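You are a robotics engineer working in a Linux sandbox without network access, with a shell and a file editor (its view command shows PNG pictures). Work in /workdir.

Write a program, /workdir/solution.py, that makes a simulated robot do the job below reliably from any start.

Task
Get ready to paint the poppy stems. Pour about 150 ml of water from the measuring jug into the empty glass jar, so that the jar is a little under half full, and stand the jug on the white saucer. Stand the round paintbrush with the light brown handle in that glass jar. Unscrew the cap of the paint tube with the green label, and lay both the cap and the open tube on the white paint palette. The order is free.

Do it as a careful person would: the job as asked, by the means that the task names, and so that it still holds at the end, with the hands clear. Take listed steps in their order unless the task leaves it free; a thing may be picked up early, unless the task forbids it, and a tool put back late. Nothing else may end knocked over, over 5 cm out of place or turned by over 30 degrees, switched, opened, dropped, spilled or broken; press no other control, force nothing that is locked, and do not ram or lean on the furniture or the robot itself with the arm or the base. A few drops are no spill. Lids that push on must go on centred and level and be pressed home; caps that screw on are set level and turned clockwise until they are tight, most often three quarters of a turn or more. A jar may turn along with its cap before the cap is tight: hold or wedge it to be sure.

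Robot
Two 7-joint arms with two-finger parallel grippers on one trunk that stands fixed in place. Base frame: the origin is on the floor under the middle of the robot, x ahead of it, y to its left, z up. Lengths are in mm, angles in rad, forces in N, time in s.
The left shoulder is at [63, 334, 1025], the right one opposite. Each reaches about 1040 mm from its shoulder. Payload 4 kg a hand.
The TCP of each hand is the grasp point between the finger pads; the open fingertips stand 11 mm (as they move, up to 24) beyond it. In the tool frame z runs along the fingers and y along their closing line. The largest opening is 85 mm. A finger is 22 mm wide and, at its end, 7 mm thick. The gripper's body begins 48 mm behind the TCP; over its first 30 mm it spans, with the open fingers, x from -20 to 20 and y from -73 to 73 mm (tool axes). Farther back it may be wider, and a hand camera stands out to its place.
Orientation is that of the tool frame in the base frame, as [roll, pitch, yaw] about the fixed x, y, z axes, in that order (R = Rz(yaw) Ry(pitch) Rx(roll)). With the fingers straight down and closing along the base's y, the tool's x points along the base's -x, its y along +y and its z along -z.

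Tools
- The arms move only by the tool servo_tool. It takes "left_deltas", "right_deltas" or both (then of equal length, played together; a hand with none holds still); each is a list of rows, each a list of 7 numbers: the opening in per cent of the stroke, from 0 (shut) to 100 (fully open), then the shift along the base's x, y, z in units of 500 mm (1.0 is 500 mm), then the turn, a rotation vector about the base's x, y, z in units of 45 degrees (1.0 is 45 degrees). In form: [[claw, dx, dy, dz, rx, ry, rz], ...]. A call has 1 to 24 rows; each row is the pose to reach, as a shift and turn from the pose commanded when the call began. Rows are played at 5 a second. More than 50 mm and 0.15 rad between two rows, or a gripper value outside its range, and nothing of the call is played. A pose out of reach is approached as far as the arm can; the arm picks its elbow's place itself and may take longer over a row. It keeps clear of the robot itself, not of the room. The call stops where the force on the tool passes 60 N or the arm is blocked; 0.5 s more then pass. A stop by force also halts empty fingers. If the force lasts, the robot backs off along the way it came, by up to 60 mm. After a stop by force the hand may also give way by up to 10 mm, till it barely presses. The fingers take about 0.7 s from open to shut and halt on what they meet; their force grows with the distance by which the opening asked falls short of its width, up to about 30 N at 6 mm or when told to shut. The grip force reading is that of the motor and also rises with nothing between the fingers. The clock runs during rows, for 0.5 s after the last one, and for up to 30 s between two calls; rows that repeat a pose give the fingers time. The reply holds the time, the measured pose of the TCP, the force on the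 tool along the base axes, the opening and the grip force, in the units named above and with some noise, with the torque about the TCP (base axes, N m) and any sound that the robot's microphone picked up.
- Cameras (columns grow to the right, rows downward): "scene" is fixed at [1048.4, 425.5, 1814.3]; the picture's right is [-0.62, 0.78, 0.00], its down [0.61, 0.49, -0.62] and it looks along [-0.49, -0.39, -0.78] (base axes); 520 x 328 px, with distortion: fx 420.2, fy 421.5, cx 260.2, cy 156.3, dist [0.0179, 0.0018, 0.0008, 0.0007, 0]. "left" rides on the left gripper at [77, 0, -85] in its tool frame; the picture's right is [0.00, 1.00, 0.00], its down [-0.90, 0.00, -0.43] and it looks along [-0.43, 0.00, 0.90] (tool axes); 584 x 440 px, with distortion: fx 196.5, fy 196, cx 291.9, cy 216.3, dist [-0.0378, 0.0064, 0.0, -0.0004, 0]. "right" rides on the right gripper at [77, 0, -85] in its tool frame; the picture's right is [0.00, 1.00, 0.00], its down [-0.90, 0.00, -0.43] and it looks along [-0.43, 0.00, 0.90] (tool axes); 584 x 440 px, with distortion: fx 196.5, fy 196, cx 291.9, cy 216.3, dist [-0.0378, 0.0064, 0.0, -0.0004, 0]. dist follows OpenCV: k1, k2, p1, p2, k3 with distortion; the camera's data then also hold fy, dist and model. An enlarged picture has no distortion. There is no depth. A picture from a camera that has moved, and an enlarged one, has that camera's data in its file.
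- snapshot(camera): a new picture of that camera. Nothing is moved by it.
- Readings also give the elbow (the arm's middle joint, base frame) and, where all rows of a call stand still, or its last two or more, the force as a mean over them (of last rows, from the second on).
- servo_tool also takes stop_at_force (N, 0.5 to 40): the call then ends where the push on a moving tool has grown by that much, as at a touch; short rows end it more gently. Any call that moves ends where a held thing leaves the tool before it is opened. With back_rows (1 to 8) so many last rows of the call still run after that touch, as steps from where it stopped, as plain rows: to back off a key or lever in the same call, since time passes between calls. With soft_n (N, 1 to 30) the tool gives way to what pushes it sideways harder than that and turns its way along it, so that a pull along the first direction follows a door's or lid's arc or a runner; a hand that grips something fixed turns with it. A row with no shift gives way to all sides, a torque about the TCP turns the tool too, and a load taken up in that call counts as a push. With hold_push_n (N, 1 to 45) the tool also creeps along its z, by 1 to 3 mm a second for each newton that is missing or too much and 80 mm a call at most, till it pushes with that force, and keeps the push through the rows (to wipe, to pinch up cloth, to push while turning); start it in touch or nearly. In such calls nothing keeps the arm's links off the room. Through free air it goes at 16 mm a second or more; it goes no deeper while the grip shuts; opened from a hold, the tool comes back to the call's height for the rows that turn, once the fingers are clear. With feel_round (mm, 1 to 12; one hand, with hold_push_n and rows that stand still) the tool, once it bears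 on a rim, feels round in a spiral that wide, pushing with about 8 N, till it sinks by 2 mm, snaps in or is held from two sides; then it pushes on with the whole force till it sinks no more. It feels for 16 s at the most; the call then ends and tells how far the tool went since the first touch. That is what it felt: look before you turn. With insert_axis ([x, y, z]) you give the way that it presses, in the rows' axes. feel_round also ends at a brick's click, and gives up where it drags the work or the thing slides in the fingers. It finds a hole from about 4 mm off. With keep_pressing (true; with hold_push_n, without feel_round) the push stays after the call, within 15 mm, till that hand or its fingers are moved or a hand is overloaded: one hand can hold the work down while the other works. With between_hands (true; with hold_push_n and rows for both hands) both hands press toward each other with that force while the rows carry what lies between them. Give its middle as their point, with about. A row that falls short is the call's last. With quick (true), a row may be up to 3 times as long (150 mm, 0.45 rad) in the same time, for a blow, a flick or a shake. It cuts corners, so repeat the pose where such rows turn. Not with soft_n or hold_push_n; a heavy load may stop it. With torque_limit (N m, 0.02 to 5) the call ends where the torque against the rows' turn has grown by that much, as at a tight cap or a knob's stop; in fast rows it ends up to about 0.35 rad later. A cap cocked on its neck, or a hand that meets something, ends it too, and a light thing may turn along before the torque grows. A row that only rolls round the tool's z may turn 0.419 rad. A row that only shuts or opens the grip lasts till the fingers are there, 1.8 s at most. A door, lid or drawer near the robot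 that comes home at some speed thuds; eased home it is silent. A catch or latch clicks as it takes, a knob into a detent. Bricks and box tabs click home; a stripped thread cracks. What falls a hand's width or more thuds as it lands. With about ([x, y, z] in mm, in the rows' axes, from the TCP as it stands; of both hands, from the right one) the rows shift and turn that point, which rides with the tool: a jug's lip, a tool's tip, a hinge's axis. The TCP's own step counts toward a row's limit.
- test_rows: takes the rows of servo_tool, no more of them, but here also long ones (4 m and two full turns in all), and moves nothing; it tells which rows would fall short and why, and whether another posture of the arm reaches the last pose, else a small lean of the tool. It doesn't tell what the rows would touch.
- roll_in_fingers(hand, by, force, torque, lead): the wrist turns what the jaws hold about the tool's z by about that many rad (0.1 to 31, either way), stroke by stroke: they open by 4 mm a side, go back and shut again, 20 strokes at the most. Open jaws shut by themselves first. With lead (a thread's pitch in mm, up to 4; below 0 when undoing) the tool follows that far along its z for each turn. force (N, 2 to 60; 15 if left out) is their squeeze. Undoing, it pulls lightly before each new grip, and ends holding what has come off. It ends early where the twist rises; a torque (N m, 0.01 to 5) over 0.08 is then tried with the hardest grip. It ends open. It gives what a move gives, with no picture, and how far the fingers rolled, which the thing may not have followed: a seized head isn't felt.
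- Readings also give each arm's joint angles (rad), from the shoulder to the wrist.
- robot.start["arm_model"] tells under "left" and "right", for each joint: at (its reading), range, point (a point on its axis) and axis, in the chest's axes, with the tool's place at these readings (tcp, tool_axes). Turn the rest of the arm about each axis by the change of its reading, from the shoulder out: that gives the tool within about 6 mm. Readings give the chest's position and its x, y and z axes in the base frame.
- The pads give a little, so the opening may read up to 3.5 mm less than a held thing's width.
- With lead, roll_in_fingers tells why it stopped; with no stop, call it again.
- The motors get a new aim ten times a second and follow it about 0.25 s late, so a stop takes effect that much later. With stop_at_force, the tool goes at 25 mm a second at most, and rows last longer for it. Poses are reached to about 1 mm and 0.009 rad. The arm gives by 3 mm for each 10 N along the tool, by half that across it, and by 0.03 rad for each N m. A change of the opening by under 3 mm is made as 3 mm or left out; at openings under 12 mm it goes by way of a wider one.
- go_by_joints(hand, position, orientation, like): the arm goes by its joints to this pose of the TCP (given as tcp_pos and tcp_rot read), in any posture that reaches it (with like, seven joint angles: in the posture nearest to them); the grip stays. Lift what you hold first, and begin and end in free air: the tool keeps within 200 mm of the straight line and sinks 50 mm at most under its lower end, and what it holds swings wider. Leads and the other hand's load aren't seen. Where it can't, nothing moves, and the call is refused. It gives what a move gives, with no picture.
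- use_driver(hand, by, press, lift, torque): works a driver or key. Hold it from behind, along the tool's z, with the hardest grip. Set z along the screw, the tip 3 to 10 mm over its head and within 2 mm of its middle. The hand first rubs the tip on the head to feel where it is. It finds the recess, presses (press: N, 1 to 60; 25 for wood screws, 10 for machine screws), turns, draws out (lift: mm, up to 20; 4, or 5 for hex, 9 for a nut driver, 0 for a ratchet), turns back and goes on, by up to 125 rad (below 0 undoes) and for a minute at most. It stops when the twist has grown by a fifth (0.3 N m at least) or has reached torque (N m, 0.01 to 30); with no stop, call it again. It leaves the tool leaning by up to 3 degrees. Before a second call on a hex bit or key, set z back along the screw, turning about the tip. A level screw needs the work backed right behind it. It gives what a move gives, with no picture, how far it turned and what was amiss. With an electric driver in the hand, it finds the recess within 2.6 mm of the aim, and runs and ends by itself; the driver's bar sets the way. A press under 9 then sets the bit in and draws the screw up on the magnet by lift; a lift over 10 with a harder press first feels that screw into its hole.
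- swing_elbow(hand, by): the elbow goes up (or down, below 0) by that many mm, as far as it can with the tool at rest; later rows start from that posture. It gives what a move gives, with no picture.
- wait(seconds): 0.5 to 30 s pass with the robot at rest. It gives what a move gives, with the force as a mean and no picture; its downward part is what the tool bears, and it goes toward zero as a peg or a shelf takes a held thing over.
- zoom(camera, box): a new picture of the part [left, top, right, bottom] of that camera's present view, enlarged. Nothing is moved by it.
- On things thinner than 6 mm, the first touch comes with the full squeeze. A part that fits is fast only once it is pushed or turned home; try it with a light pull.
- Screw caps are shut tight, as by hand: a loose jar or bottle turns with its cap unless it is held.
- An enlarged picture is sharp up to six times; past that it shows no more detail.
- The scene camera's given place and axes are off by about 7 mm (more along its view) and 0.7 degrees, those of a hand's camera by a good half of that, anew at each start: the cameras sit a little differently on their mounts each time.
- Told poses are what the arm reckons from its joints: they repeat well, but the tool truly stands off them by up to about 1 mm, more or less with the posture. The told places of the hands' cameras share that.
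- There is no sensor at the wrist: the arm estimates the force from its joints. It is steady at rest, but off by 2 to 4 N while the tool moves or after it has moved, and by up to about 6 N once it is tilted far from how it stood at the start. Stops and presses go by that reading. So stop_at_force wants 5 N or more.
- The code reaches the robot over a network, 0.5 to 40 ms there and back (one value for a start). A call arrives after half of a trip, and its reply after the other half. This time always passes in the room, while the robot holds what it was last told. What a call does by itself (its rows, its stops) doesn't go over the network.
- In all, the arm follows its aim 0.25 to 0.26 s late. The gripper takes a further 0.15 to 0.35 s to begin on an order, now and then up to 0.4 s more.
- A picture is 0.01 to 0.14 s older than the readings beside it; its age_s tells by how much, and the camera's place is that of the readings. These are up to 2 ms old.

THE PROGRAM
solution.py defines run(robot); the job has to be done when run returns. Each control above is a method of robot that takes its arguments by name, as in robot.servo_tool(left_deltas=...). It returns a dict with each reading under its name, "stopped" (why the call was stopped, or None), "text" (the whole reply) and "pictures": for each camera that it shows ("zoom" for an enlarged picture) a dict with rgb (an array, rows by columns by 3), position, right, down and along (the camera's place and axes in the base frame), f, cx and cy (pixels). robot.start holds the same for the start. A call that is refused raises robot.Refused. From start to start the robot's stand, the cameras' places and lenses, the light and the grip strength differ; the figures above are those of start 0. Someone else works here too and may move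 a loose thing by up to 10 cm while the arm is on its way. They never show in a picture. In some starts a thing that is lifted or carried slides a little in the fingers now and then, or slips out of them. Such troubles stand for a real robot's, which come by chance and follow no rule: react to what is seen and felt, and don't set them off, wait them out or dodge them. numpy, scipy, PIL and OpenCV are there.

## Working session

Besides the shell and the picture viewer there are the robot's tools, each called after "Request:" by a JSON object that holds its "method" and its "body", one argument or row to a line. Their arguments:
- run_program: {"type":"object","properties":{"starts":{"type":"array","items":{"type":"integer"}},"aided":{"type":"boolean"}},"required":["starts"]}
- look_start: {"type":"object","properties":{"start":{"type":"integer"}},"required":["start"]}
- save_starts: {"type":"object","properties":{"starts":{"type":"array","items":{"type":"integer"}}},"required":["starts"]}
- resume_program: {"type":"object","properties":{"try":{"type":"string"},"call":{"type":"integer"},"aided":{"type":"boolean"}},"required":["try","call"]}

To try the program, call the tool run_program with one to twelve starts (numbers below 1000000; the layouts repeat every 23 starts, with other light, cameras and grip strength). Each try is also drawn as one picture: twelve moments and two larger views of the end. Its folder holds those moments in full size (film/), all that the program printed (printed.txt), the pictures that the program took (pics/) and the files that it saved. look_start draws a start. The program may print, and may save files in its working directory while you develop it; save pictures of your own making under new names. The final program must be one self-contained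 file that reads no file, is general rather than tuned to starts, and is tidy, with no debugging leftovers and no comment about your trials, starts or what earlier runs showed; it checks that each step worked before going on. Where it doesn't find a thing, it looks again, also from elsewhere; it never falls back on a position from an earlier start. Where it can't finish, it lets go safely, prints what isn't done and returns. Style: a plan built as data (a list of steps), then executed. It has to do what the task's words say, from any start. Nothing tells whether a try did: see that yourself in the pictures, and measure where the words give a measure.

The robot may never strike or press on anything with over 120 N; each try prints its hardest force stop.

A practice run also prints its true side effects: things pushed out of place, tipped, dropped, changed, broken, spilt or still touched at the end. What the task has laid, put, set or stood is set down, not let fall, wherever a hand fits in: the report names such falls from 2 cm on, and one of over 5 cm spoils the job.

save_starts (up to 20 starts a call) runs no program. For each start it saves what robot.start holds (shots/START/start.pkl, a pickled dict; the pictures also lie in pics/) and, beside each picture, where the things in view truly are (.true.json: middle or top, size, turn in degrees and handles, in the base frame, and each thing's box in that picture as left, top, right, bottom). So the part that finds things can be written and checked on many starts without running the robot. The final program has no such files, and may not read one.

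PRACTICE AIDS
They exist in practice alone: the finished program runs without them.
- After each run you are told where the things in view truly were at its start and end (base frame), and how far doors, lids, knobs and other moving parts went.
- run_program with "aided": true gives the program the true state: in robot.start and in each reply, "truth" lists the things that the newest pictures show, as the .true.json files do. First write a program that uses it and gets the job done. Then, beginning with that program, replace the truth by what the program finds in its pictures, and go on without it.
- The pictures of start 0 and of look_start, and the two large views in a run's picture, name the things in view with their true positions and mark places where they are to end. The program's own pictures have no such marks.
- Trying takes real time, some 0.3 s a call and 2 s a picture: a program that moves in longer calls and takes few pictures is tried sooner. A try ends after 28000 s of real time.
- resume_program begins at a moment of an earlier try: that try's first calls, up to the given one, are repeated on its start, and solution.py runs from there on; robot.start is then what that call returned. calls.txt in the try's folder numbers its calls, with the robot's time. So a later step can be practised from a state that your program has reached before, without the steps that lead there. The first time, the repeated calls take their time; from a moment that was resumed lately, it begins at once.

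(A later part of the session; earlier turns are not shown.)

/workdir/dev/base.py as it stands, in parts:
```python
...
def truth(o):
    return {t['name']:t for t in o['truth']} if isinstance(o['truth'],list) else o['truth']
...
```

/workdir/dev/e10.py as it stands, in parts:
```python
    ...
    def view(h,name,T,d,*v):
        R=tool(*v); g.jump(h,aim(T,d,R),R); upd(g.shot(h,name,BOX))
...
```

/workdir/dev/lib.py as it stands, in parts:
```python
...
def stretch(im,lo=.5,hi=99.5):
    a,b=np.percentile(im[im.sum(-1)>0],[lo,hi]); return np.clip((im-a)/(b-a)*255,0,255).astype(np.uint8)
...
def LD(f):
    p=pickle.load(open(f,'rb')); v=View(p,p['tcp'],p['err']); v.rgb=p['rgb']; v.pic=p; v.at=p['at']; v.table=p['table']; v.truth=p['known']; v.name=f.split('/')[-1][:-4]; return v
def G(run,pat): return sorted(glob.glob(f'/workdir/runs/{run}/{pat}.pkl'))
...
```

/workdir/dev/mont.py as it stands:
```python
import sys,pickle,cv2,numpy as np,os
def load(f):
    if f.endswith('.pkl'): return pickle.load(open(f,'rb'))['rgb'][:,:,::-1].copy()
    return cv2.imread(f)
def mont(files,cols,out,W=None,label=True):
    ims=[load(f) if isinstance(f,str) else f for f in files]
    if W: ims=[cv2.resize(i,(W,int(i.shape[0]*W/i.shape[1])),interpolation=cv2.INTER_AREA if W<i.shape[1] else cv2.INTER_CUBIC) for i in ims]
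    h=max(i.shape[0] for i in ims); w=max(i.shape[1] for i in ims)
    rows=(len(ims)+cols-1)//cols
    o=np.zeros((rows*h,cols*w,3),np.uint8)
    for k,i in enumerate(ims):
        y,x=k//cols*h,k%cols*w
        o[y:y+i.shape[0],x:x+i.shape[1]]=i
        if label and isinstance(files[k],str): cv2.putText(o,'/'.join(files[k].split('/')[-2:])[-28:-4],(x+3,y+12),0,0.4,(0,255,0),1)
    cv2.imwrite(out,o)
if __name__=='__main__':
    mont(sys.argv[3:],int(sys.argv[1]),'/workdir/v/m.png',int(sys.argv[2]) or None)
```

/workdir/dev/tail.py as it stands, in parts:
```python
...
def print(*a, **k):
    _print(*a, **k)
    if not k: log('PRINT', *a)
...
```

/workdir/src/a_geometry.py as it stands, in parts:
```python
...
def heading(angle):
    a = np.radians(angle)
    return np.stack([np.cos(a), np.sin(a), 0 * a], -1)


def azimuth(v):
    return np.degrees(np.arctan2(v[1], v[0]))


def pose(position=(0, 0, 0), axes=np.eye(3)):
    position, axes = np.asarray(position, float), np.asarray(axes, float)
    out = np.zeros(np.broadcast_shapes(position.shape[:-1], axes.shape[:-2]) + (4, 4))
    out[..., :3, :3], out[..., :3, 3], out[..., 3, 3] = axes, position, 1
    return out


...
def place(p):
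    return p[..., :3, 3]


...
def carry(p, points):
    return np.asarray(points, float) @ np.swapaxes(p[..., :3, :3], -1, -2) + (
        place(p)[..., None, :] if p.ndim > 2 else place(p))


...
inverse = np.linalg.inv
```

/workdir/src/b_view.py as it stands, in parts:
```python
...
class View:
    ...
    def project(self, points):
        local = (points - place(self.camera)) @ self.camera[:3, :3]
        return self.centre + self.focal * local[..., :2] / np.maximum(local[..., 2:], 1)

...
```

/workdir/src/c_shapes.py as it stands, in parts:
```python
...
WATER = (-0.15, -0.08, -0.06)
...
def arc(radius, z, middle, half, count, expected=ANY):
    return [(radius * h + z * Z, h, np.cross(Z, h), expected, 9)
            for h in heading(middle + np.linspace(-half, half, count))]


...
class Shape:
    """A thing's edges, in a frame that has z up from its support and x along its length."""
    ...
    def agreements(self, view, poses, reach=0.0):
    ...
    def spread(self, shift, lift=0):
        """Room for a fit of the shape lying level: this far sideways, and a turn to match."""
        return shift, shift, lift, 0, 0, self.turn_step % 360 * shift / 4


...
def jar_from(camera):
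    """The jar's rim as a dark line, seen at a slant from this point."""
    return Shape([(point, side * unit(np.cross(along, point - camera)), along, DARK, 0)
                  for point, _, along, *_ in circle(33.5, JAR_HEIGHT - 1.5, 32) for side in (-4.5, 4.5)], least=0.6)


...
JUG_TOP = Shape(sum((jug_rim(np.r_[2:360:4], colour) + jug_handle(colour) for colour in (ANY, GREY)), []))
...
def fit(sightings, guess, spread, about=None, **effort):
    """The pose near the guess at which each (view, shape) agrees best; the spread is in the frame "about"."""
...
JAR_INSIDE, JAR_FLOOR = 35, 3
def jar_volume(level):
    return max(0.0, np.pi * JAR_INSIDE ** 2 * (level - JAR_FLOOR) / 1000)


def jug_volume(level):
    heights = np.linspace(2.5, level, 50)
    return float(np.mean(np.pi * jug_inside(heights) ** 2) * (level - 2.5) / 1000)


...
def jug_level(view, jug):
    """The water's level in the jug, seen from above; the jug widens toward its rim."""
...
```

View /workdir/v/m.png

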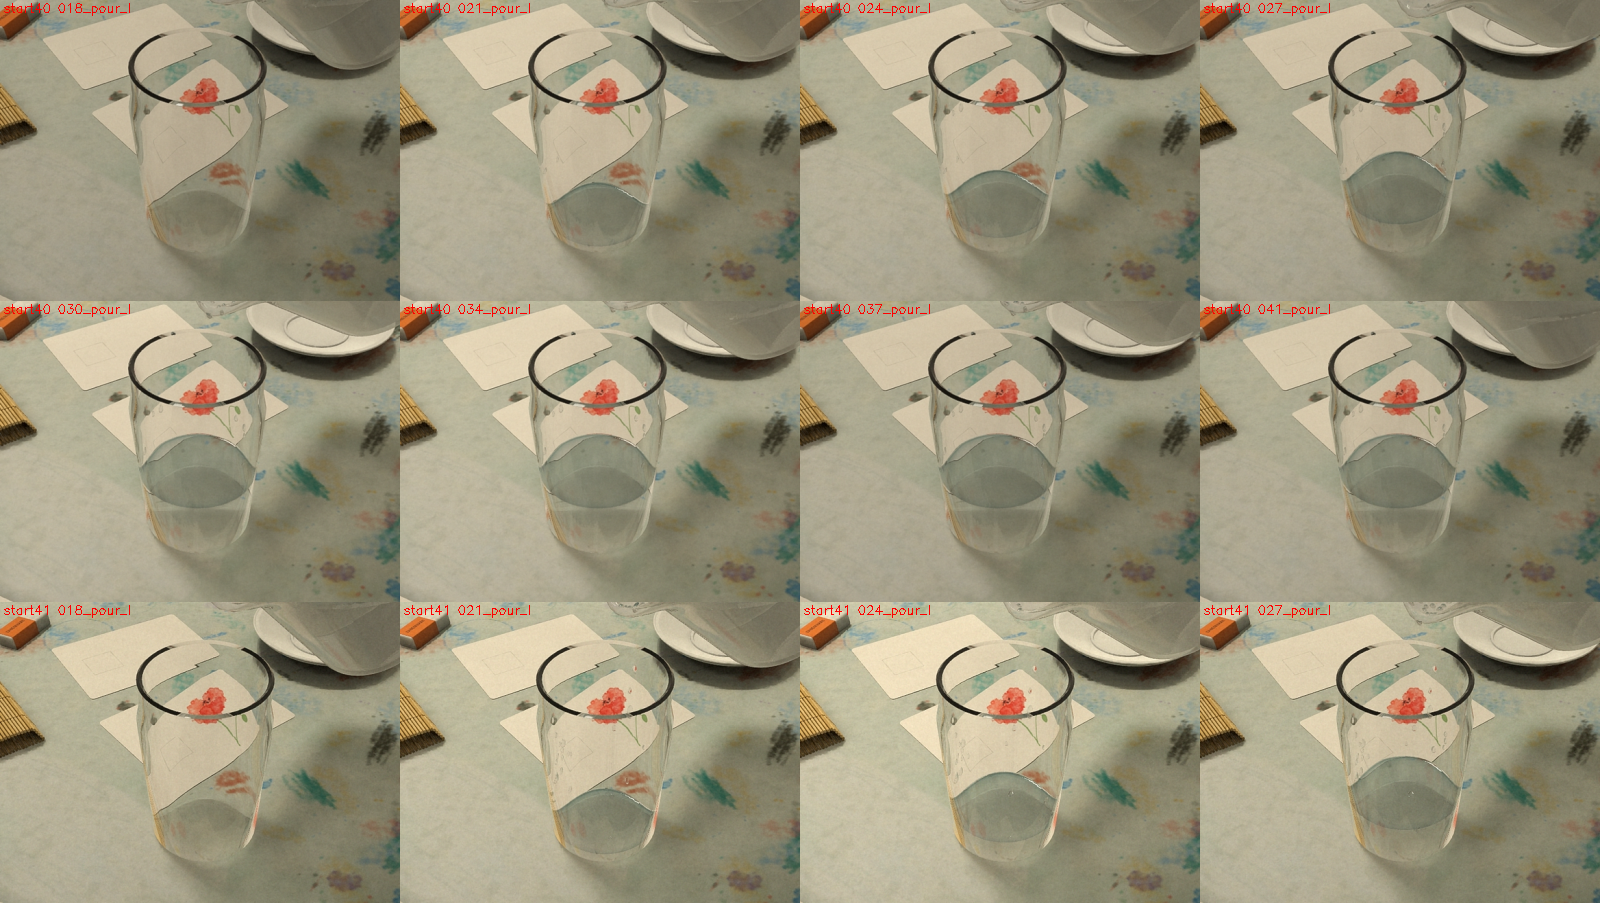

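```bash
cd /workdir && cat src/b_view* src/e_robot* src/f_studio*
```

```text
# ---------------------------------------------------------------- pictures

# The channels of View.image (lighter, redder, yellower) are logarithms of the colours,
# so their differences don't depend on light or colour cast.
CHANNELS = np.array([[1 / 3, 1 / 3, 1 / 3], [1, -1, 0], [0.5, 0.5, -1]], np.float32)


class View:
    """A picture without distortion, and the pose of the hand whose camera took it."""

    def __init__(self, picture, tool, mount_error):
        colours = np.log(picture["rgb"].astype(np.float32) + 12) @ CHANNELS.T
        self.image = cv2.GaussianBlur(colours, (0, 0), 1.0)
        self.focal, self.centre = picture["f"], np.array([picture["cx"], picture["cy"]])
        axes = np.column_stack([picture[k] for k in ("right", "down", "along")])
        self.tool, self.mount = tool, inverse(tool) @ pose(picture["position"], axes)
        self.correct(mount_error)

    def correct(self, mount_error):
        self.camera = self.tool @ self.mount @ nudge(mount_error)

    def project(self, points):
        local = (points - place(self.camera)) @ self.camera[:3, :3]
        return self.centre + self.focal * local[..., :2] / np.maximum(local[..., 2:], 1)

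    def rays(self, pixels):
        local = np.c_[(pixels - self.centre) / self.focal, np.ones(len(pixels))]
        return local @ self.camera[:3, :3].T / np.linalg.norm(local, axis=1, keepdims=True)

    def sample(self, points):
        """The colours at a 2-D array of points; NaN where a point is out of the picture."""
        pixels = self.project(points).clip(-9, 9999).astype(np.float32)
        return cv2.remap(self.image, pixels, None, cv2.INTER_LINEAR, borderValue=(np.nan,) * 3)


def grid(centre, half, step):
    """A level square of points; x grows along its rows and y down its columns."""
    steps = np.arange(-half, half, step)
    return centre + steps[None, :, None] * X + steps[:, None, None] * Y


# ---------------------------------------------------------------- the robot

STROKE = 85          # the largest opening
FINGERTIPS = 23      # beyond the TCP, with the fingers nearly shut
ROW_TIME = 0.2


class Arm:
    """The kinematics of one arm."""

    def __init__(self, start, side):
        model = start["arm_model"][side]
        chest = pose(start["chest position"], np.transpose(start["chest axes"]))
        self.zero, self.limits = np.array(model["at"]), np.array(model["range"])
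        self.points = carry(chest, model["point"])
        self.axes = np.array([unit(chest[:3, :3] @ axis) for axis in model["axis"]])
        self.tool = chest @ frame(model["tcp"], model["tool_axes"][2], np.array(model["tool_axes"][0]))
        self.shoulder = self.points[1]

    def forward(self, joints):
        """The tool's pose, and a point and the direction of each joint's axis."""
        total, points, axes = np.eye(4), [], []
        for point, axis, angle in zip(self.points, self.axes, joints - self.zero):
            points.append(carry(total, point))
            axes.append(total[:3, :3] @ axis)
            spin = cv2.Rodrigues(axis * angle)[0]
            total = total @ pose(point - spin @ point, spin)
        return total @ self.tool, np.array(points), np.array(axes)

    def solve(self, target, like):
        joints = like
        for _ in range(40):
            tool, points, axes = self.forward(joints)
            shift, spin = difference(tool, target)
            error = np.r_[shift / 300, np.radians(spin)]
            jacobian = np.vstack([np.cross(axes, place(tool) - points).T / 300, axes.T])
            back = jacobian.T @ inverse(jacobian @ jacobian.T + 1e-4 * np.eye(6))
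            change = back @ error + 0.3 * (np.eye(7) - back @ jacobian) @ (like - joints)
            joints = np.clip(joints + change / max(1, abs(change).max() / 0.4), *self.limits.T)
        return joints if np.linalg.norm(error) < 0.005 else None

    def postures(self, target, now):
        """Joint angles that reach the target, the most comfortable first, with their costs."""
        wrist = place(target) - 310 * target[:3, 2] - self.shoulder
        found = []
        for roll, spin in ((0, 0), (0, 2.4), (1.3, 0), (1.3, 2.4), (1.3, -2.4),
                           (0, -2.4), (-1.3, 0), (-1.3, -2.4), (-1.3, 2.4)):
            joints = self.solve(target, np.array([-np.radians(azimuth(wrist)), 0.6, 0, 1.2, roll, 1.3, spin]))
            if joints is not None:
                room = np.minimum(joints - self.limits[:, 0], self.limits[:, 1] - joints)
                elbow_out = abs(self.forward(joints)[1][3, 1]) - abs(self.shoulder[1])
                cost = (8 * np.sum(np.maximum(0, 0.5 - room) ** 2) + 0.05 * np.sum((joints - now) ** 2)
                        + 0.5 * joints[2] ** 2 + 0.1 * joints[4] ** 2 + 0.1 * max(0, elbow_out - 95))
                found.append((cost, joints))
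        return sorted(found, key=lambda pair: pair[0])


class Link:
    """The robot and its newest readings."""

    def __init__(self, robot):
        self.robot, self.readings = robot, robot.start

    def call(self, name, **arguments):
        try:
            reply = getattr(self.robot, name)(**arguments)
        except self.robot.Refused as refusal:
            raise Failed(f"{name} was refused: {refusal}") from refusal
        if "left_tcp_pos" in reply:
            self.readings = reply
        return reply


class Hand:
    """One arm with its gripper and its camera."""

    def __init__(self, link, side):
        self.link, self.side = link, side
        self.arm = Arm(link.robot.start, side)
        self.mount_error = np.zeros(6)
        self.lens = View(link.robot.start["pictures"][side], self.pose, self.mount_error)
        self.opening = STROKE
        self.load = None      # the thing that it holds
        self.hold = None      # the pose of that in the tool's frame
        self.taken = None     # that pose when it was taken
        self.width = None     # the gap that it left between the fingers
        self.secure = False   # and whether it is known to sit well

    def reading(self, name):
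        return self.link.readings[f"{self.side}_{name}"]

    @property
    def pose(self):
        return pose(self.reading("tcp_pos"), Rotation.from_euler("xyz", self.reading("tcp_rot")).as_matrix())

    @property
    def camera(self):
        return self.pose @ self.lens.mount

    @property
    def gap(self):
        return self.reading("finger_gap")

    @property
    def squeeze(self):
        return self.reading("finger_force")

    def postures(self, target):
        return self.arm.postures(target, np.array(self.reading("joint angles")))

    def servo(self, poses, touch=None, dips=0):
        """Play one row for each pose, its opening lessened by its dip. Tells whether it ended in a touch."""
        aims = list(zip(poses, np.broadcast_to(self.opening - np.array(dips), len(poses))))
        options = {"stop_at_force": touch} if touch else {}
        origin = self.pose
        while aims:
            part, aims = aims[:24], aims[24:]
            changes = ((opening, *difference(origin, target)) for target, opening in part)
            rows = [np.r_[100 * opening / STROKE, shift / 500, spin / 45].tolist() for opening, shift, spin in changes]
            stopped = self.link.call("servo_tool", **{f"{self.side}_deltas": rows}, **options)["stopped"]
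            if stopped and touch and "as much as was asked" in stopped:
                return True
            if stopped:
                raise Failed(stopped.split(";")[0])
            origin = part[-1][0]
        return False

    def move(self, target, speed=150, spin_speed=30, touch=None):
        """Go straight to the target. Tells whether the move ended in a touch."""
        origin = self.pose
        shift, spin = difference(origin, target)
        rows = int(max(np.linalg.norm(shift) / speed, np.linalg.norm(spin) / spin_speed) / ROW_TIME) + 1
        shares = np.r_[np.arange(1, rows + 1) / rows, 1]
        return self.servo([pose(place(origin) + s * shift) @ turn(s * spin) @ pose(axes=origin[:3, :3])
                           for s in shares], touch)

    def shift(self, by, **options):
        return self.move(pose(by) @ self.pose, **options)

    def swing(self, target):
        """Go to the target by the joints; both ends have to lie in free air."""
        trouble = Failed(f"the {self.side} arm can't reach {place(target).round()}")
        angles = Rotation.from_matrix(target[:3, :3]).as_euler("xyz")
        for _, joints in self.postures(target)[:3]:
            try:
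                reply = self.link.call("go_by_joints", hand=self.side, position=place(target).tolist(),
                                       orientation=angles.tolist(), like=joints.tolist())
            except Failed as refusal:
                trouble = refusal
                continue
            if reply["stopped"]:
                raise Failed(reply["stopped"].split(";")[0])
            return
        raise trouble

    def grip(self, opening):
        self.opening = float(np.clip(opening, 0, STROKE))
        self.servo([self.pose] * 4)

    def pinch(self, width, lightest, firmest):
        """Close on a soft thing with a light squeeze.

        An opening that stays under the thing's width is followed up with more force, so the
        fingers dip under it only for a moment, while the hand comes down its last millimetres.
        """
        grasp, dip = self.pose, 1.5
        for _ in range(10):
            self.opening = width + 6
            self.servo([pose(4 * Z) @ grasp] * 3)
            self.opening = width
            self.servo([pose(rise * Z) @ grasp for rise in (3, 2, 1, 0)], dips=(dip, dip, 0, 0))
            self.opening = self.gap
            if lightest <= self.squeeze <= firmest:
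                return
            dip = np.clip(dip + (0.4 if self.squeeze < lightest else -0.4), 1, 3)
        raise Failed(f"no light grip came about: {self.squeeze} N at {self.gap} mm")

    def take(self, thing, hold):
        self.load, self.hold, self.taken, self.width, self.secure = thing, hold, hold, self.gap, True

    def has(self, thing):
        return self.load is thing and self.secure

    def holds(self):
        return self.load is not None and self.gap > max(self.width - 5, self.width / 2) and self.squeeze > 0.9

    def check_load(self):
        if not self.holds():
            raise Failed(f"the {self.load.name} did not stay in the fingers")

    @property
    def held(self):
        return self.pose @ self.hold

    def follow(self, sightings, spread, slides=(0,)):
        """See how the load sits between the pads now; the fits begin at these slides down them."""
        self.check_load()
        score = lambda p: np.mean([shape.score(view, p) for view, shape in sightings])
        down = np.cross(self.pose[:3, 1], unit(np.cross(self.pose[:3, 1], Z)))
        found = max((fit(sightings, pose(slide * down) @ self.pose @ self.taken, spread, self.pose @ pose(12 * Z))
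                     for slide in slides), key=score)
        if any(shape.score(view, found) < shape.least / 2 for view, shape in sightings):
            self.secure = False
            raise Failed(f"the {self.load.name} is not seen in the fingers")
        if score(found) > score(self.held) + 0.08:
            self.hold = inverse(self.pose) @ found

    def release(self, opening, support):
        """Let go of the load, which stands on something at this height."""
        self.load.at, self.load = levelled(self.held, support), None
        self.grip(opening)

    def look(self, point=None, span=None):
        """A picture of what lies clear of the fingers, or of a span about a point."""
        size = np.array(self.lens.image.shape[1::-1])
        if point is None:
            corner, extent = size * [0.2, 0], size * [0.6, 0.57]
        else:
            local = carry(inverse(self.camera), point)
            depth = max(local[2], 30)
            extent = size * np.clip(span * self.lens.focal / depth / size[0], 1 / 6, 1)
            corner = np.clip(self.lens.centre + self.lens.focal * local[:2] / depth - extent / 2, 0, size - extent)
        box = np.floor(np.r_[corner, corner + extent]).tolist()
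        return View(self.link.call("zoom", camera=self.side, box=box)["pictures"]["zoom"], self.pose, self.mount_error)

    def picture(self, shape, at):
        """A picture of the place where the shape is thought to be."""
        middle = shape.points[:, 2].max() / 2 * Z
        return self.look(carry(at, middle), 3 * np.linalg.norm(shape.points - middle, axis=1).max() + 50)

    def seen_from(self, at):
        """Where the camera is in the frame of a thing at this pose."""
        return carry(inverse(at), place(self.camera))

    def facing(self, point, distance, camera_side, lean=0, toward=0):
        """The tool's pose that puts the camera at this distance from the point, along the fingers."""
        tool = hand_down((0, 0, 0), camera_side, lean, toward)
        return pose(point - carry(tool, place(self.lens.mount) + distance * Z)) @ tool


# ---------------------------------------------------------------- finding and carrying

DESK_HEIGHT = 750     # only to aim the first pictures; the table's height is then measured
HEADROOM = 215        # the height over the table at which a hand clears everything
# The survey of each hand: (ahead, sideways) of its shoulder, camera side, lean, lean toward.
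SURVEYS = {
    "right": [(640, 0, 0, 0, 0), (560, 80, 90, 25, -90), (460, 60, 165, 0, 0),
              (560, 130, -90, 20, -20), (580, 270, 0, 0, 0)],
    "left": [(560, 0, 0, 0, 0), (500, -80, -90, 25, 90), (410, -60, 165, 0, 0), (500, -130, 90, 25, 0)],
}


@dataclass(eq=False)
class Thing:
    name: str
    shape: Shape                  # what it looks like now
    at: np.ndarray = None         # where it was last seen or let go


class Studio:
    """The two hands, the things of the task, and how much water is where."""

    def __init__(self, robot):
        self.link = Link(robot)
        self.left, self.right = Hand(self.link, "left"), Hand(self.link, "right")
        self.table = DESK_HEIGHT
        self.offset = np.zeros(3)     # of the surveys; it changes if one has to be made from elsewhere
        self.first_views = {}
        self.jug, self.jar = Thing("measuring jug", jug_shape(46)), Thing("glass jar", JAR)
        self.saucer, self.palette = Thing("saucer", SAUCER), Thing("palette", PALETTE)
        self.tube, self.cap = Thing("paint tube", TUBE), Thing("cap", CAP)
        self.brush = Thing("paintbrush", BRUSH)
        self.in_jug, self.in_jar = None, 0.0

    def travel(self, hand, target, hanging=0):
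        """Rise, swing over everything and come down to the target."""
        raised = lambda p: pose(max(0, self.table + HEADROOM + hanging - p[2, 3]) * Z) @ p
        shift, spin = difference(hand.pose, target)
        if np.linalg.norm(shift) < 1.5 and np.linalg.norm(spin) < 1:
            return
        if hand.pose[2, 3] < raised(hand.pose)[2, 3] - 5:
            hand.move(raised(hand.pose))
        hand.swing(raised(target))
        if target[2, 3] < hand.pose[2, 3] - 2:
            hand.move(target, speed=120)

    def rest(self, hand):
        """Take the hand out of the other's way; one that holds the jug is never swung."""
        outward = np.sign(hand.arm.shoulder[1])
        if hand.load is not self.jug:
            self.travel(hand, hand_down(hand.arm.shoulder + (380, 30 + 70 * outward, 75), 60 + 60 * outward))

    def survey(self, hand):
        """Views of this hand's half of the table from several sides, and the middle of that."""
        self.rest(self.left if hand is self.right else self.right)
        views, aims = [], []
        for ahead, sideways, *attitude in SURVEYS[hand.side]:
            aims.append(np.r_[hand.arm.shoulder[:2] + (ahead, sideways), self.table] + self.offset)
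            self.travel(hand, hand.facing(aims[-1], 425, *attitude))
            views.append(hand.look())
        return views, np.mean(aims, 0)

    def above(self, hand, point, distance=300):
        """Bring the camera over the point, leaning only as far as the arm's reach demands."""
        outward = azimuth(point - hand.arm.shoulder)
        for lean in (0, 15, 30, 45):
            target = hand.facing(point, distance, outward, lean, outward)
            if any(cost < 2 for cost, _ in hand.postures(target)):
                break
        self.travel(hand, target)

    def guesses(self, thing, hand):
        """Where to look for a thing: where it was, then round there, then all over the table."""
        def likely(views):
            found = locate(views, thing.shape, self.table)
            return [guess for score, guess in found[:2] if score > thing.shape.least / 2]

        if thing.at is not None:
            yield thing.at
            self.above(hand, place(thing.at), 420)
            yield from likely([hand.look(place(thing.at), 520)])
        yield from likely(self.survey(hand)[0])

    def find(self, thing, hand):
        """Look at the thing from close above, note where it is and return that view."""
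        for guess in self.guesses(thing, hand):
            self.above(hand, place(guess), thing.shape.distance)
            view = hand.picture(thing.shape, guess)
            found = seen(thing.shape, view, guess)
            if found is not None:
                thing.at = found
                return view
        raise Failed(f"the {thing.name} was not found")

    def still_there(self, thing, hand, looks=None, share=0.7, within=5):
        """Whether the hand, from where it is, sees the thing where it was."""
        found = seen(looks or thing.shape, hand.picture(thing.shape, thing.at), thing.at, share)
        return found is not None and apart(place(found), place(thing.at)) < within

    def feel_down(self, hand, thing, grasp, doubt=7):
        """Lower the open fingers round a flat thing, and ease off if they touch its support."""
        target = thing.at @ grasp
        if hand.move(pose(doubt * Z) @ target, speed=25, touch=7):
            raise Failed(f"a finger came down on something beside the {thing.name}")
        if hand.move(pose(-(doubt + 3) * Z) @ target, speed=10, touch=6):
            hand.shift(1.2 * Z)
            thing.at = hand.pose @ inverse(grasp)
        else:
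            hand.move(target)

    def reach_for(self, thing, hand, grasp, opening, standoff, looks=None):
        """Bring the open fingers over the thing, make sure that it is still there, and return the grasp."""
        hand.grip(opening)
        target = thing.at @ grasp
        self.travel(hand, pose(standoff * Z) @ target)
        if not self.still_there(thing, hand, looks):
            raise Failed(f"the {thing.name} is no longer where it was")
        hand.move(pose(35 * Z) @ target, speed=80)
        return target

    def lift(self, hand, thing, height):
        """Take the gripped thing up, and make sure that it came along."""
        hand.take(thing, inverse(hand.pose) @ thing.at)
        hand.shift(height * Z, speed=45)
        hand.check_load()

    def recover(self):
        """After a failed step: note what has left the fingers, and open those that are down and hold nothing."""
        for hand in (self.left, self.right):
            thing = hand.load
            if thing is not None and not hand.holds():
                thing.at, hand.load = levelled(hand.held, self.table + thing.shape.lift / 2), None
            if hand.load is None and hand.pose[2, 3] < self.table + HEADROOM:
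                hand.grip(max(hand.opening, hand.gap + 16 * (hand.squeeze > 0.9)))

    def set_down(self, hand, drop, support, opening):
        """Lower the load by about this drop, till it or the fingertips bear on the support; let go and rise."""
        hand.check_load()
        if not hand.shift(-(drop + 12) * Z, speed=12, touch=7):
            raise Failed(f"no support was felt under the {hand.load.name}")
        hand.shift(0.7 * Z)
        hand.release(opening, support)
        hand.shift(80 * Z, speed=80)
```

```bash
cd /workdir/dev && cat > t2.py <<'E'
from lib import *
def prof(view,jar):
    facing = azimuth(place(view.camera) - place(jar))
    shore = Shape(arc(JAR_INSIDE, 0, facing, 48, 33, WATER))
    levels = np.arange(JAR_FLOOR, 90, 0.5)
    scores = shore.agreements(view, pose(place(jar) + levels[:, None] * Z), 1.2).mean(1)
    return levels,np.convolve(scores, np.ones(5) / 5, "same")
for run in sorted(glob.glob('/workdir/runs/04[23]_*')):
    run=run.split('/')[-1]
    fs=G(run,'*_pour_l')[:10]
    out=[]
    for f in fs[::2]:
        v=LD(f); jar=v.at['jar']
        sh=jar_from(carry(inverse(jar),place(v.camera)))
        j2=fit([(v,sh)],jar,sh.spread(4))
        l,s=prof(v,jar); l2,s2=prof(v,j2)
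        out.append(f"{l[s.argmax()]:.1f}/{s.max():.2f} {l2[s2.argmax()]:.1f}/{s2.max():.2f}")
    print(run[4:],(place(j2)-place(jar)).round(1),' | '.join(out))
E
python3 t2.py
```

```text
Traceback (most recent call last):
  File "/workdir/dev/t2.py", line 18, in <module>
    print(run[4:],(place(j2)-place(jar)).round(1),' | '.join(out))
                         ^^
NameError: name 'j2' is not defined
```

```bash
cd /workdir/dev && sed -i "s/    out=\[\]/    out=[]\n    if not fs: continue/" t2.py && python3 t2.py; ls ../runs | awk -F_ '{print $1}' | uniq -c | tail -12; df -h /workdir | tail -1
```

```text
start11 [-1.6  1.6  0. ] 13.5/0.06 16.0/0.06 | 7.5/0.48 10.0/0.48 | 19.0/0.40 21.5/0.39 | 32.0/0.51 34.5/0.51 | 41.5/0.42 43.5/0.44
start14 [ 1.1 -1.5  0. ] 10.0/-0.02 14.5/0.04 | 16.5/0.05 14.5/0.03 | 6.5/0.36 4.0/0.37 | 17.5/0.41 15.5/0.42 | 31.0/0.51 29.0/0.54
start40 [-3.  -2.6  0. ] 19.0/0.01 19.5/0.02 | 20.0/0.07 4.5/0.39 | 8.5/0.13 13.0/0.34 | 24.5/0.25 26.5/0.52 | 40.5/0.16 41.5/0.43
start41 [1.9 0.4 0. ] 14.0/-0.04 13.0/-0.03 | 7.5/0.37 5.0/0.34 | 19.0/0.29 17.0/0.34 | 31.0/0.41 29.5/0.44 | 42.0/0.37 41.0/0.42
start42 [ 4. -1.  0.] 16.0/0.06 12.0/0.05 | 12.5/0.46 7.5/0.47 | 23.0/0.45 18.0/0.44 | 34.5/0.37 30.5/0.41 | 44.5/0.37 40.5/0.37
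start43 [0.6 2.3 0. ] 17.5/0.06 16.0/0.06 | 5.0/0.26 5.0/0.31 | 16.0/0.37 16.5/0.41 | 30.5/0.44 31.5/0.52 | 41.0/0.31 42.0/0.46
start44 [ 1.2 -1.9  0. ] 17.5/0.10 15.0/0.08 | 8.5/0.26 6.5/0.32 | 19.5/0.46 17.0/0.48 | 32.0/0.47 29.5/0.49 | 40.5/0.41 38.5/0.44
start45 [ 5.3 -1.8  0. ] 17.5/0.06 12.5/0.07 | 14.0/0.39 8.0/0.41 | 24.0/0.39 18.5/0.44 | 36.5/0.38 31.0/0.46 | 43.5/0.33 38.0/0.42
start46 [ 3.2 -1.1  0. ] 15.0/0.00 12.0/0.00 | 9.5/0.42 7.0/0.42 | 19.0/0.33 16.5/0.33 | 32.5/0.50 30.5/0.51 | 42.0/0.40 38.5/0.45
start47 [ 1.2 -1.5  0. ] 16.0/0.08 14.0/0.08 | 10.5/0.48 9.0/0.49 | 21.0/0.43 19.0/0.44 | 32.5/0.43 31.0/0.43 | 42.0/0.38 40.0/0.38
start48 [-2.7  1.6  0. ] 14.0/0.04 18.0/0.04 | 3.0/0.14 6.0/0.39 | 13.5/0.41 17.0/0.45 | 28.0/0.41 31.5/0.44 | 39.5/0.39 42.5/0.40
start49 [ 3.6 -0.   0. ] 20.0/0.03 17.0/0.04 | 6.0/0.31 3.0/0.09 | 17.5/0.36 13.5/0.34 | 28.5/0.47 25.0/0.55 | 42.5/0.29 39.5/0.39
start50 [ 1.5 -2.5  0. ] 22.0/0.04 12.5/0.05 | 9.5/0.34 7.0/0.41 | 19.5/0.38 16.5/0.45 | 32.5/0.44 29.5/0.48 | 41.0/0.42 38.5/0.44
start51 [-0.3  2.6  0. ] 13.5/0.09 16.0/0.08 | 5.5/0.41 8.0/0.44 | 16.5/0.41 18.5/0.51 | 26.0/0.40 27.5/0.48 | 38.5/0.32 40.5/0.40
      2 032
      6 033
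     10 034
      3 035
      4 036
      4 037
      4 038
      4 039
      3 040
      3 041
      4 042
     12 043
/dev/vda        252G  5.7G   76G   7% /
```

```bash
cd /workdir && cat src/h_tube* src/i_brush* src/j_plan*
```

```text
# ---------------------------------------------------------------- the steps: tube and cap

TUBE_LEAN, TUBE_WIDTH = 20, 20
TUBE_GRASP = hand_down((15, 0, TUBE_AXIS), 0, TUBE_LEAN, 0) @ pose(-19 * Z)
GENTLE = 3.2, 6.2     # the squeeze, in N, that holds the tube and presses no paint out
CAP_DEPTH = 18.5      # from the TCP to the middle of the held cap


def take_tube(studio):
    hand, tube = studio.right, studio.tube
    if hand.has(tube):
        return
    put_back(studio, hand)
    studio.rest(studio.left)
    studio.find(tube, hand)
    studio.reach_for(tube, hand, TUBE_GRASP, 32, 70)
    studio.feel_down(hand, tube, TUBE_GRASP)
    hand.pinch(TUBE_WIDTH, *GENTLE)
    studio.lift(hand, tube, 40)


def unscrew_cap(studio):
    left, right = studio.left, studio.right
    at_cap = lambda back: frame(carry(right.held, (TUBE_CAP + CAP_DEPTH + back, 0, 9)), -right.held[:3, 0], Z)
    studio.travel(right, hand_down((520, 0, studio.table + 190), 90, 35 + TUBE_LEAN, 90))
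    right.check_load()
    left.grip(30)
    studio.travel(left, at_cap(130))
    left.move(at_cap(30))
    right.follow([(right.look(carry(right.held, (5, 0, 9)), 130), TUBE),
                  (left.look(carry(right.held, (TUBE_CAP, 0, 9)), 70), TUBE_END)], (3.5, 1.2, 3.5, 1.5, 3.5, 1.5))
    left.move(at_cap(20), speed=50)
    if left.move(at_cap(0), speed=20, touch=7):
        raise Failed("a finger met the tube on the way to the cap")
    for _ in range(3):
        studio.link.call("roll_in_fingers", hand="left", by=-14, force=12, lead=-1.5)
        if left.gap < 14:
            break
    else:
        raise Failed("the cap does not come off")
    left.opening, studio.tube.shape, studio.cap.at = 0, OPEN_TUBE, studio.tube.at
    left.take(studio.cap, frame((CAP_DEPTH + 5) * Z, -Z, X))
    left.shift(30 * right.held[:3, 0], speed=40)
    left.move(at_cap(140))


def mixing_spot(studio, across, area=0):
    """A point on one of the palette's two mixing areas; 0 is the one farther from the robot."""
    spots = [carry(studio.palette.at, (across, y, PALETTE_FLOOR)) for y in (58, -58)]
    return sorted(spots, key=lambda spot: -spot[0])[area]


def find_cap(studio):
    """A cap that is not where it was let go may lie any way up; it is told by being new on the table."""
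    hand, cap = studio.left, studio.cap
    if cap.at is not None:
        studio.above(hand, place(cap.at), CAP.distance)
        if studio.still_there(cap, hand, share=1, within=8):
            return
    point = newcomer(studio.first_views[hand], *studio.survey(hand))
    if point is None:
        raise Failed("the cap was not found")
    cap.at = pose(np.r_[point[:2], studio.table + 7])


def take_cap(studio):
    hand, cap = studio.left, studio.cap
    if hand.has(cap):
        return
    cap.at = None
    find_cap(studio)
    grasp = hand_down(FINGERTIPS * Z, azimuth(place(cap.at) - hand.arm.shoulder))
    hand.grip(32)
    studio.travel(hand, pose(35 * Z) @ cap.at @ grasp)
    studio.feel_down(hand, cap, grasp, doubt=12)
    hand.grip(0)
    if not 9 < hand.gap < 16:
        raise Failed(f"the fingers closed to {hand.gap} mm, not on the cap")
    studio.lift(hand, cap, 40)


def lay_on_palette(studio, hand, target, opening):
    studio.travel(hand, pose(110 * Z) @ target)
    if not studio.still_there(studio.palette, hand, share=0.6, within=12):
        raise Failed("the palette is no longer where it was")
    hand.move(pose(16 * Z) @ target, speed=60)
    studio.set_down(hand, 16, studio.table + PALETTE_FLOOR, opening)


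def lay_cap(studio):
    studio.find(studio.palette, studio.left)
    lay_on_palette(studio, studio.left, hand_down(mixing_spot(studio, -35) + (CAP_DEPTH + 5) * Z, 0), 26)


def check_on_palette(studio, thing):
    studio.find(studio.palette, studio.left)
    across, along, _ = carry(inverse(studio.palette.at), place(thing.at))
    if abs(across) > 100 or abs(along) > 140:
        raise Failed(f"the {thing.name} does not lie on the palette")


def check_cap(studio):
    find_cap(studio)
    check_on_palette(studio, studio.cap)


def lay_tube(studio):
    hand = studio.right
    if apart(place(hand.pose), place(studio.palette.at)) < 250:
        studio.rest(hand)
    studio.find(studio.palette, studio.left)
    studio.rest(studio.left)
    spot = mixing_spot(studio, 58)
    outward = azimuth(spot - hand.arm.shoulder)
    target = hand_down(spot + 10 * heading(outward) + 8.5 * Z, outward, 30, outward) @ pose(-19 * Z)
    lay_on_palette(studio, hand, target, 32)


def check_tube(studio):
    studio.rest(studio.right)
    studio.find(studio.tube, studio.left)
    check_on_palette(studio, studio.tube)


# ---------------------------------------------------------------- the steps: brush

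BRUSH_GRASP = hand_down((-58, 0, FINGERTIPS), 180)
BRUSH_LEAN, BRUSH_TOWARD = 27, 60


def take_brush(studio):
    hand, brush = studio.right, studio.brush
    if hand.has(brush):
        return
    put_back(studio, hand)
    studio.rest(studio.left)
    studio.find(brush, hand)
    studio.reach_for(brush, hand, BRUSH_GRASP, 24, 70)
    studio.feel_down(hand, brush, BRUSH_GRASP)
    hand.grip(0)
    if not 2 < hand.gap < 8:
        raise Failed(f"the fingers closed to {hand.gap} mm, not on the brush's handle")
    studio.lift(hand, brush, 40)


def leaning(studio, toward, lean, tip):
    """The brush's pose over or in the jar; the tip is given by how far back and how high it is."""
    return (pose(place(studio.jar.at)) @ turn(np.multiply.outer(toward + 180, Z)) @ pose((tip[0], 0, tip[1]))
            @ turn((90 - lean) * Y) @ pose((-BRUSH_HALF, 0, -BRUSH_AXIS)))


def stand_brush(studio):
    hand, eye = studio.right, studio.left
    holding = lambda *tip: leaning(studio, BRUSH_TOWARD, BRUSH_LEAN, tip) @ inverse(hand.hold)
    studio.rest(eye)
    studio.find(studio.jar, hand)
    studio.travel(hand, holding(0, JAR_HEIGHT + 25), hanging=60)
    watch_jar(studio, 150, 330)
    hand.follow([(eye.look(place(hand.held), 260), brush_from(eye.seen_from(hand.held)))],
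                (3.5, 0, 3.5, 0, 3.5, 0), slides=(0, 10))
    hand.move(holding(0, JAR_HEIGHT + 10), speed=50)
    if not sees_jar(studio, eye):
        raise Failed("the jar is not seen under the brush")
    hand.move(holding(8, 75), speed=50)
    hand.move(holding(22, 20), speed=50)
    hand.move(holding(28, 5), speed=15, touch=6)
    hand.release(26, studio.table)
    hand.shift(-70 * hand.pose[:3, 2], speed=70)


def check_brush(studio):
    hand = studio.right
    studio.rest(studio.left)
    studio.find(studio.jar, hand)
    view = hand.look(place(studio.jar.at) + JAR_HEIGHT * Z, 200)
    tried = leaning(studio, np.arange(0, 360, 2), 32, (31, 5))
    found = fit([(view, BRUSH)], BRUSH.best(view, tried, 2.5), (2, 3, 2, 0, 2, 3))
    if BRUSH.score(view, found) < 0.3:
        raise Failed("the brush is not seen in the jar")


# ---------------------------------------------------------------- the steps: letting go

def put_back(studio, hand):
    """Set what the hand still holds down where it was taken from; a jug that hangs loose, where it is."""
    thing = hand.load
    if thing is None:
        return
    if thing is not studio.jug:
        studio.travel(hand, pose(CARRY_HEIGHT * Z) @ thing.at @ inverse(hand.hold))
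    elif hand.secure:
        carry_jug(studio, pose(CARRY_HEIGHT * Z) @ thing.at)
    studio.set_down(hand, CARRY_HEIGHT + 10, thing.at[2, 3], hand.gap + 16)


def clear_hands(studio):
    for hand in (studio.right, studio.left):
        put_back(studio, hand)
        studio.rest(hand)


# ---------------------------------------------------------------- the plan

ATTEMPTS = 6


@dataclass(frozen=True)
class Job:
    """Steps toward one goal. If one fails they begin again; what is still held isn't taken anew."""
    goal: str
    steps: tuple
    check: tuple = ()     # looks that show the goal to hold; they are repeated at the end
    needs: tuple = ()     # the goals that have to be reached first


LOOKED, OPENED = "the table is looked over", "the green tube is open"
PLAN = [
    Job(LOOKED, (look_round,)),
    Job("the saucer is found", (find_saucer,), needs=(LOOKED,)),
    Job("150 ml of water are in the jar", (take_jug, bring_jug_to_jar, pour), needs=(LOOKED,)),
    Job("the jug stands on the saucer", (take_jug, stand_jug), (check_jug,), (LOOKED, "the saucer is found")),
    Job(OPENED, (take_tube, unscrew_cap), needs=(LOOKED,)),
    Job("the cap is on the palette", (take_cap, lay_cap), (check_cap,), (OPENED,)),
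    Job("the open tube is on the palette", (take_tube, lay_tube), (check_tube,), (OPENED,)),
    Job("the brush stands in the jar", (take_brush, stand_brush), (check_brush,), (LOOKED,)),
]
CLOSING = Job("the hands are clear", (clear_hands,))


def attempt(steps, studio):
    """Run the steps, and tell whether all of them worked."""
    try:
        for step in steps:
            step(studio)
        return True
    except Failed as trouble:
        print(f"{step.__name__}: {trouble}")
    try:
        studio.recover()
    except Failed as trouble:
        print(f"recover: {trouble}")
    return False


def carry_out(job, studio):
    return any(attempt(job.steps + job.check, studio) for _ in range(ATTEMPTS))


def run(robot):
    studio, missed = Studio(robot), []
    for job in PLAN:
        if set(job.needs) & set(missed) or not carry_out(job, studio):
            missed.append(job.goal)
    for job in PLAN[:-1]:
        if job.goal not in missed and not attempt(job.check, studio) and not carry_out(job, studio):
            missed.append(job.goal)
    if not carry_out(CLOSING, studio):
        missed.append(CLOSING.goal)
    print("Not done: " + "; ".join(missed) if missed else "All done.")
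```

```bash
cd /workdir/dev && cat > t3.py <<'E'
from lib import *
def prof(view,jar):
    facing = azimuth(place(view.camera) - place(jar))
    shore = Shape(arc(JAR_INSIDE, 0, facing, 48, 33, WATER))
    levels = np.arange(JAR_FLOOR, 90, 0.5)
    scores = shore.agreements(view, pose(place(jar) + levels[:, None] * Z), 1.2).mean(1)
    s=np.convolve(scores, np.ones(5) / 5, "same")
    return levels[s.argmax()],s.max()
R=[]
for run in sorted(glob.glob('/workdir/runs/0[34]*_*')):
    run=run.split('/')[-1]
    fs=G(run,'*_pour_l')
    if len(fs)<6: continue
    try:
        v=LD(fs[-1]); jar=v.at['jar']; t=v.truth['glass jar']
    except Exception as e: continue
    sh=jar_from(carry(inverse(jar),place(v.camera)))
    j2=fit([(v,sh)],jar,sh.spread(4)); jt=pose([*t['centre'][:2],750])
    # jug before / after
    def jl(f):
        w=LD(f); j=w.at['jug']
        j=fit([(w,JUG_TOP)],j,JUG_TOP.spread(2))
        return jug_volume(jug_level(w,j))
    try:
        b=jl(G(run,'*_take_jug_r')[1]); a=jl(G(run,'*_check_jug_r')[-1])
    except Exception as e: b=a=np.nan
    r=[jar_volume(prof(v,j)[0]) for j in (jar,j2,jt)]
    R.append(r+[b-a])
    print(run,np.round(r),'jug',np.round([b,a,b-a]),'rim-true',(place(j2)-place(jt)).round(1))
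R=np.array(R); print(np.nanmean(R,0)); 
for i in range(3): d=R[:,i]-R[:,3]; print(np.nanmedian(d),np.nanstd(d))
print(t)
E
python3 t3.py
```

```text
033_start14 [150. 144. 156.] jug [nan nan nan] rim-true [ 1.  -2.4  1. ]
033_start16 [148. 150. 156.] jug [nan nan nan] rim-true [-0.2  0.   1.6]
033_start17 [146. 160. 162.] jug [nan nan nan] rim-true [-1.2 -0.6  1.6]
033_start18 [152. 135. 152.] jug [nan nan nan] rim-true [ 2.9 -1.4  0.8]
033_start19 [152. 152. 158.] jug [nan nan nan] rim-true [-0.6 -0.4  1.9]
034_start20 [152. 152. 156.] jug [nan nan nan] rim-true [ 0.3 -0.8  0.3]
034_start21 [160. 146. 162.] jug [nan nan nan] rim-true [ 3.  -2.4  0.2]
034_start23 [156. 140. 160.] jug [nan nan nan] rim-true [ 3.1 -2.3  1.2]
034_start25 [152. 165. 162.] jug [nan nan nan] rim-true [-2.5  1.3  2.2]
034_start26 [152. 150. 152.] jug [nan nan nan] rim-true [-0.8 -0.   1.4]
034_start27 [152. 148. 160.] jug [nan nan nan] rim-true [ 0.9 -1.   1.7]
034_start28 [146. 150. 156.] jug [nan nan nan] rim-true [-0.1 -0.3  1.7]
034_start29 [148. 150. 154.] jug [nan nan nan] rim-true [0.1 1.  1.8]
035_start24 [154. 154. 160.] jug [338. 205. 134.] rim-true [-0.8 -0.4  2.3]
035_start3 [152. 165. 165.] jug [351. 200. 150.] rim-true [-0.8  0.7  1.1]
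035_start30 [162. 175. 173.] jug [346. 181. 165.] rim-true [-1.8  1.6  1.9]
038_start24 [152. 146. 156.] jug [350. 204. 146.] rim-true [ 0.1 -1.1  1.7]
038_start3 [156. 169. 167.] jug [356. 252. 104.] rim-true [-0.8  0.4  0.7]
038_start30 [146. 158. 156.] jug [353. 202. 151.] rim-true [-1.4  1.5  1.6]
038_start31 [183. 185. 192.] jug [345. 169. 176.] rim-true [2.2 0.9 1.6]
042_start11 [148. 156. 150.] jug [345. 197. 148.] rim-true [-2.6  2.2  1.9]
042_start14 [152. 146. 154.] jug [351. 210. 141.] rim-true [-0.1 -2.   1.4]
043_start40 [144. 148. 150.] jug [358. 207. 151.] rim-true [-1.4 -1.7  0.9]
043_start41 [150. 146. 160.] jug [347. 202. 145.] rim-true [ 2.  -0.5  1.6]
043_start42 [160. 144. 165.] jug [345. 201. 144.] rim-true [ 1.9 -1.9  2.6]
043_start43 [146. 150. 156.] jug [346. 199. 146.] rim-true [0.3 1.1 1.8]
043_start44 [144. 137. 154.] jug [350. 207. 143.] rim-true [ 2.  -2.4  1.5]
043_start45 [156. 135. 154.] jug [341. 202. 140.] rim-true [ 3.6 -1.1  1.3]
043_start46 [150. 137. 152.] jug [357. 209. 149.] rim-true [ 2.5 -1.2  1. ]
043_start47 [150. 142. 152.] jug [350. 209. 141.] rim-true [ 1.1 -1.2  1. ]
043_start48 [154. 167. 160.] jug [354. 197. 156.] rim-true [-2.4  0.8  0.8]
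043_start49 [152. 140. 158.] jug [347. 198. 150.] rim-true [ 3.3 -1.6  0.8]
043_start50 [146. 137. 148.] jug [352. 204. 148.] rim-true [ 1.3 -1.9  1. ]
043_start51 [158. 164. 164.] jug [356. 204. 152.] rim-true [0.1 2.6 1.1]
[152.41 151.33 158.52 146.59]
2.4080017609497872 12.37737486069274
3.718328948731397 15.820309036605027
10.45830088670209 13.164146049085321
{'name': 'glass jar', 'centre': [590.0, -160.0, 802.0], 'size': [76.0, 76.0, 105.0], 'yaw': -90.0, 'tilt': 0, 'foot_top_z': [750.0, 855.0]}
```

```bash
cd /workdir/dev && cat > t4.py <<'E'
from lib import *
rows=[]
for run in sorted(glob.glob('/workdir/runs/04[23]_*')):
    run=run.split('/')[-1]
    fs=G(run,'*_pour_l')
    if len(fs)<6: continue
    v=LD(fs[8]); jar=v.at['jar']
    sh=jar_from(carry(inverse(jar),place(v.camera)))
    j2=fit([(v,sh)],jar,sh.spread(4))
    ims=[]
    for j in (j2,):
        f=azimuth(place(v.camera)-place(j))
        a=np.linspace(-85,85,220); z=np.linspace(150,-15,500)
        P=place(j)+35*heading(f+a)[None]+z[:,None,None]*Z
        im=stretch(cv2.remap(v.rgb[:,:,::-1],v.project(P).astype(np.float32),None,cv2.INTER_CUBIC),2,98)
        for zz in (0,42,105): y=int((150-zz)/165*499); im[y,::6]=(0,0,255)
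        cv2.putText(im,run[9:],(3,12),0,.5,(0,0,255),1)
        ims.append(im)
    rows.append(np.hstack(ims))
cv2.imwrite('/workdir/v/m.png',np.vstack([np.hstack(rows[:7]),np.hstack(rows[7:14])]))
E
python3 t4.py
```

```text
(no output)
```

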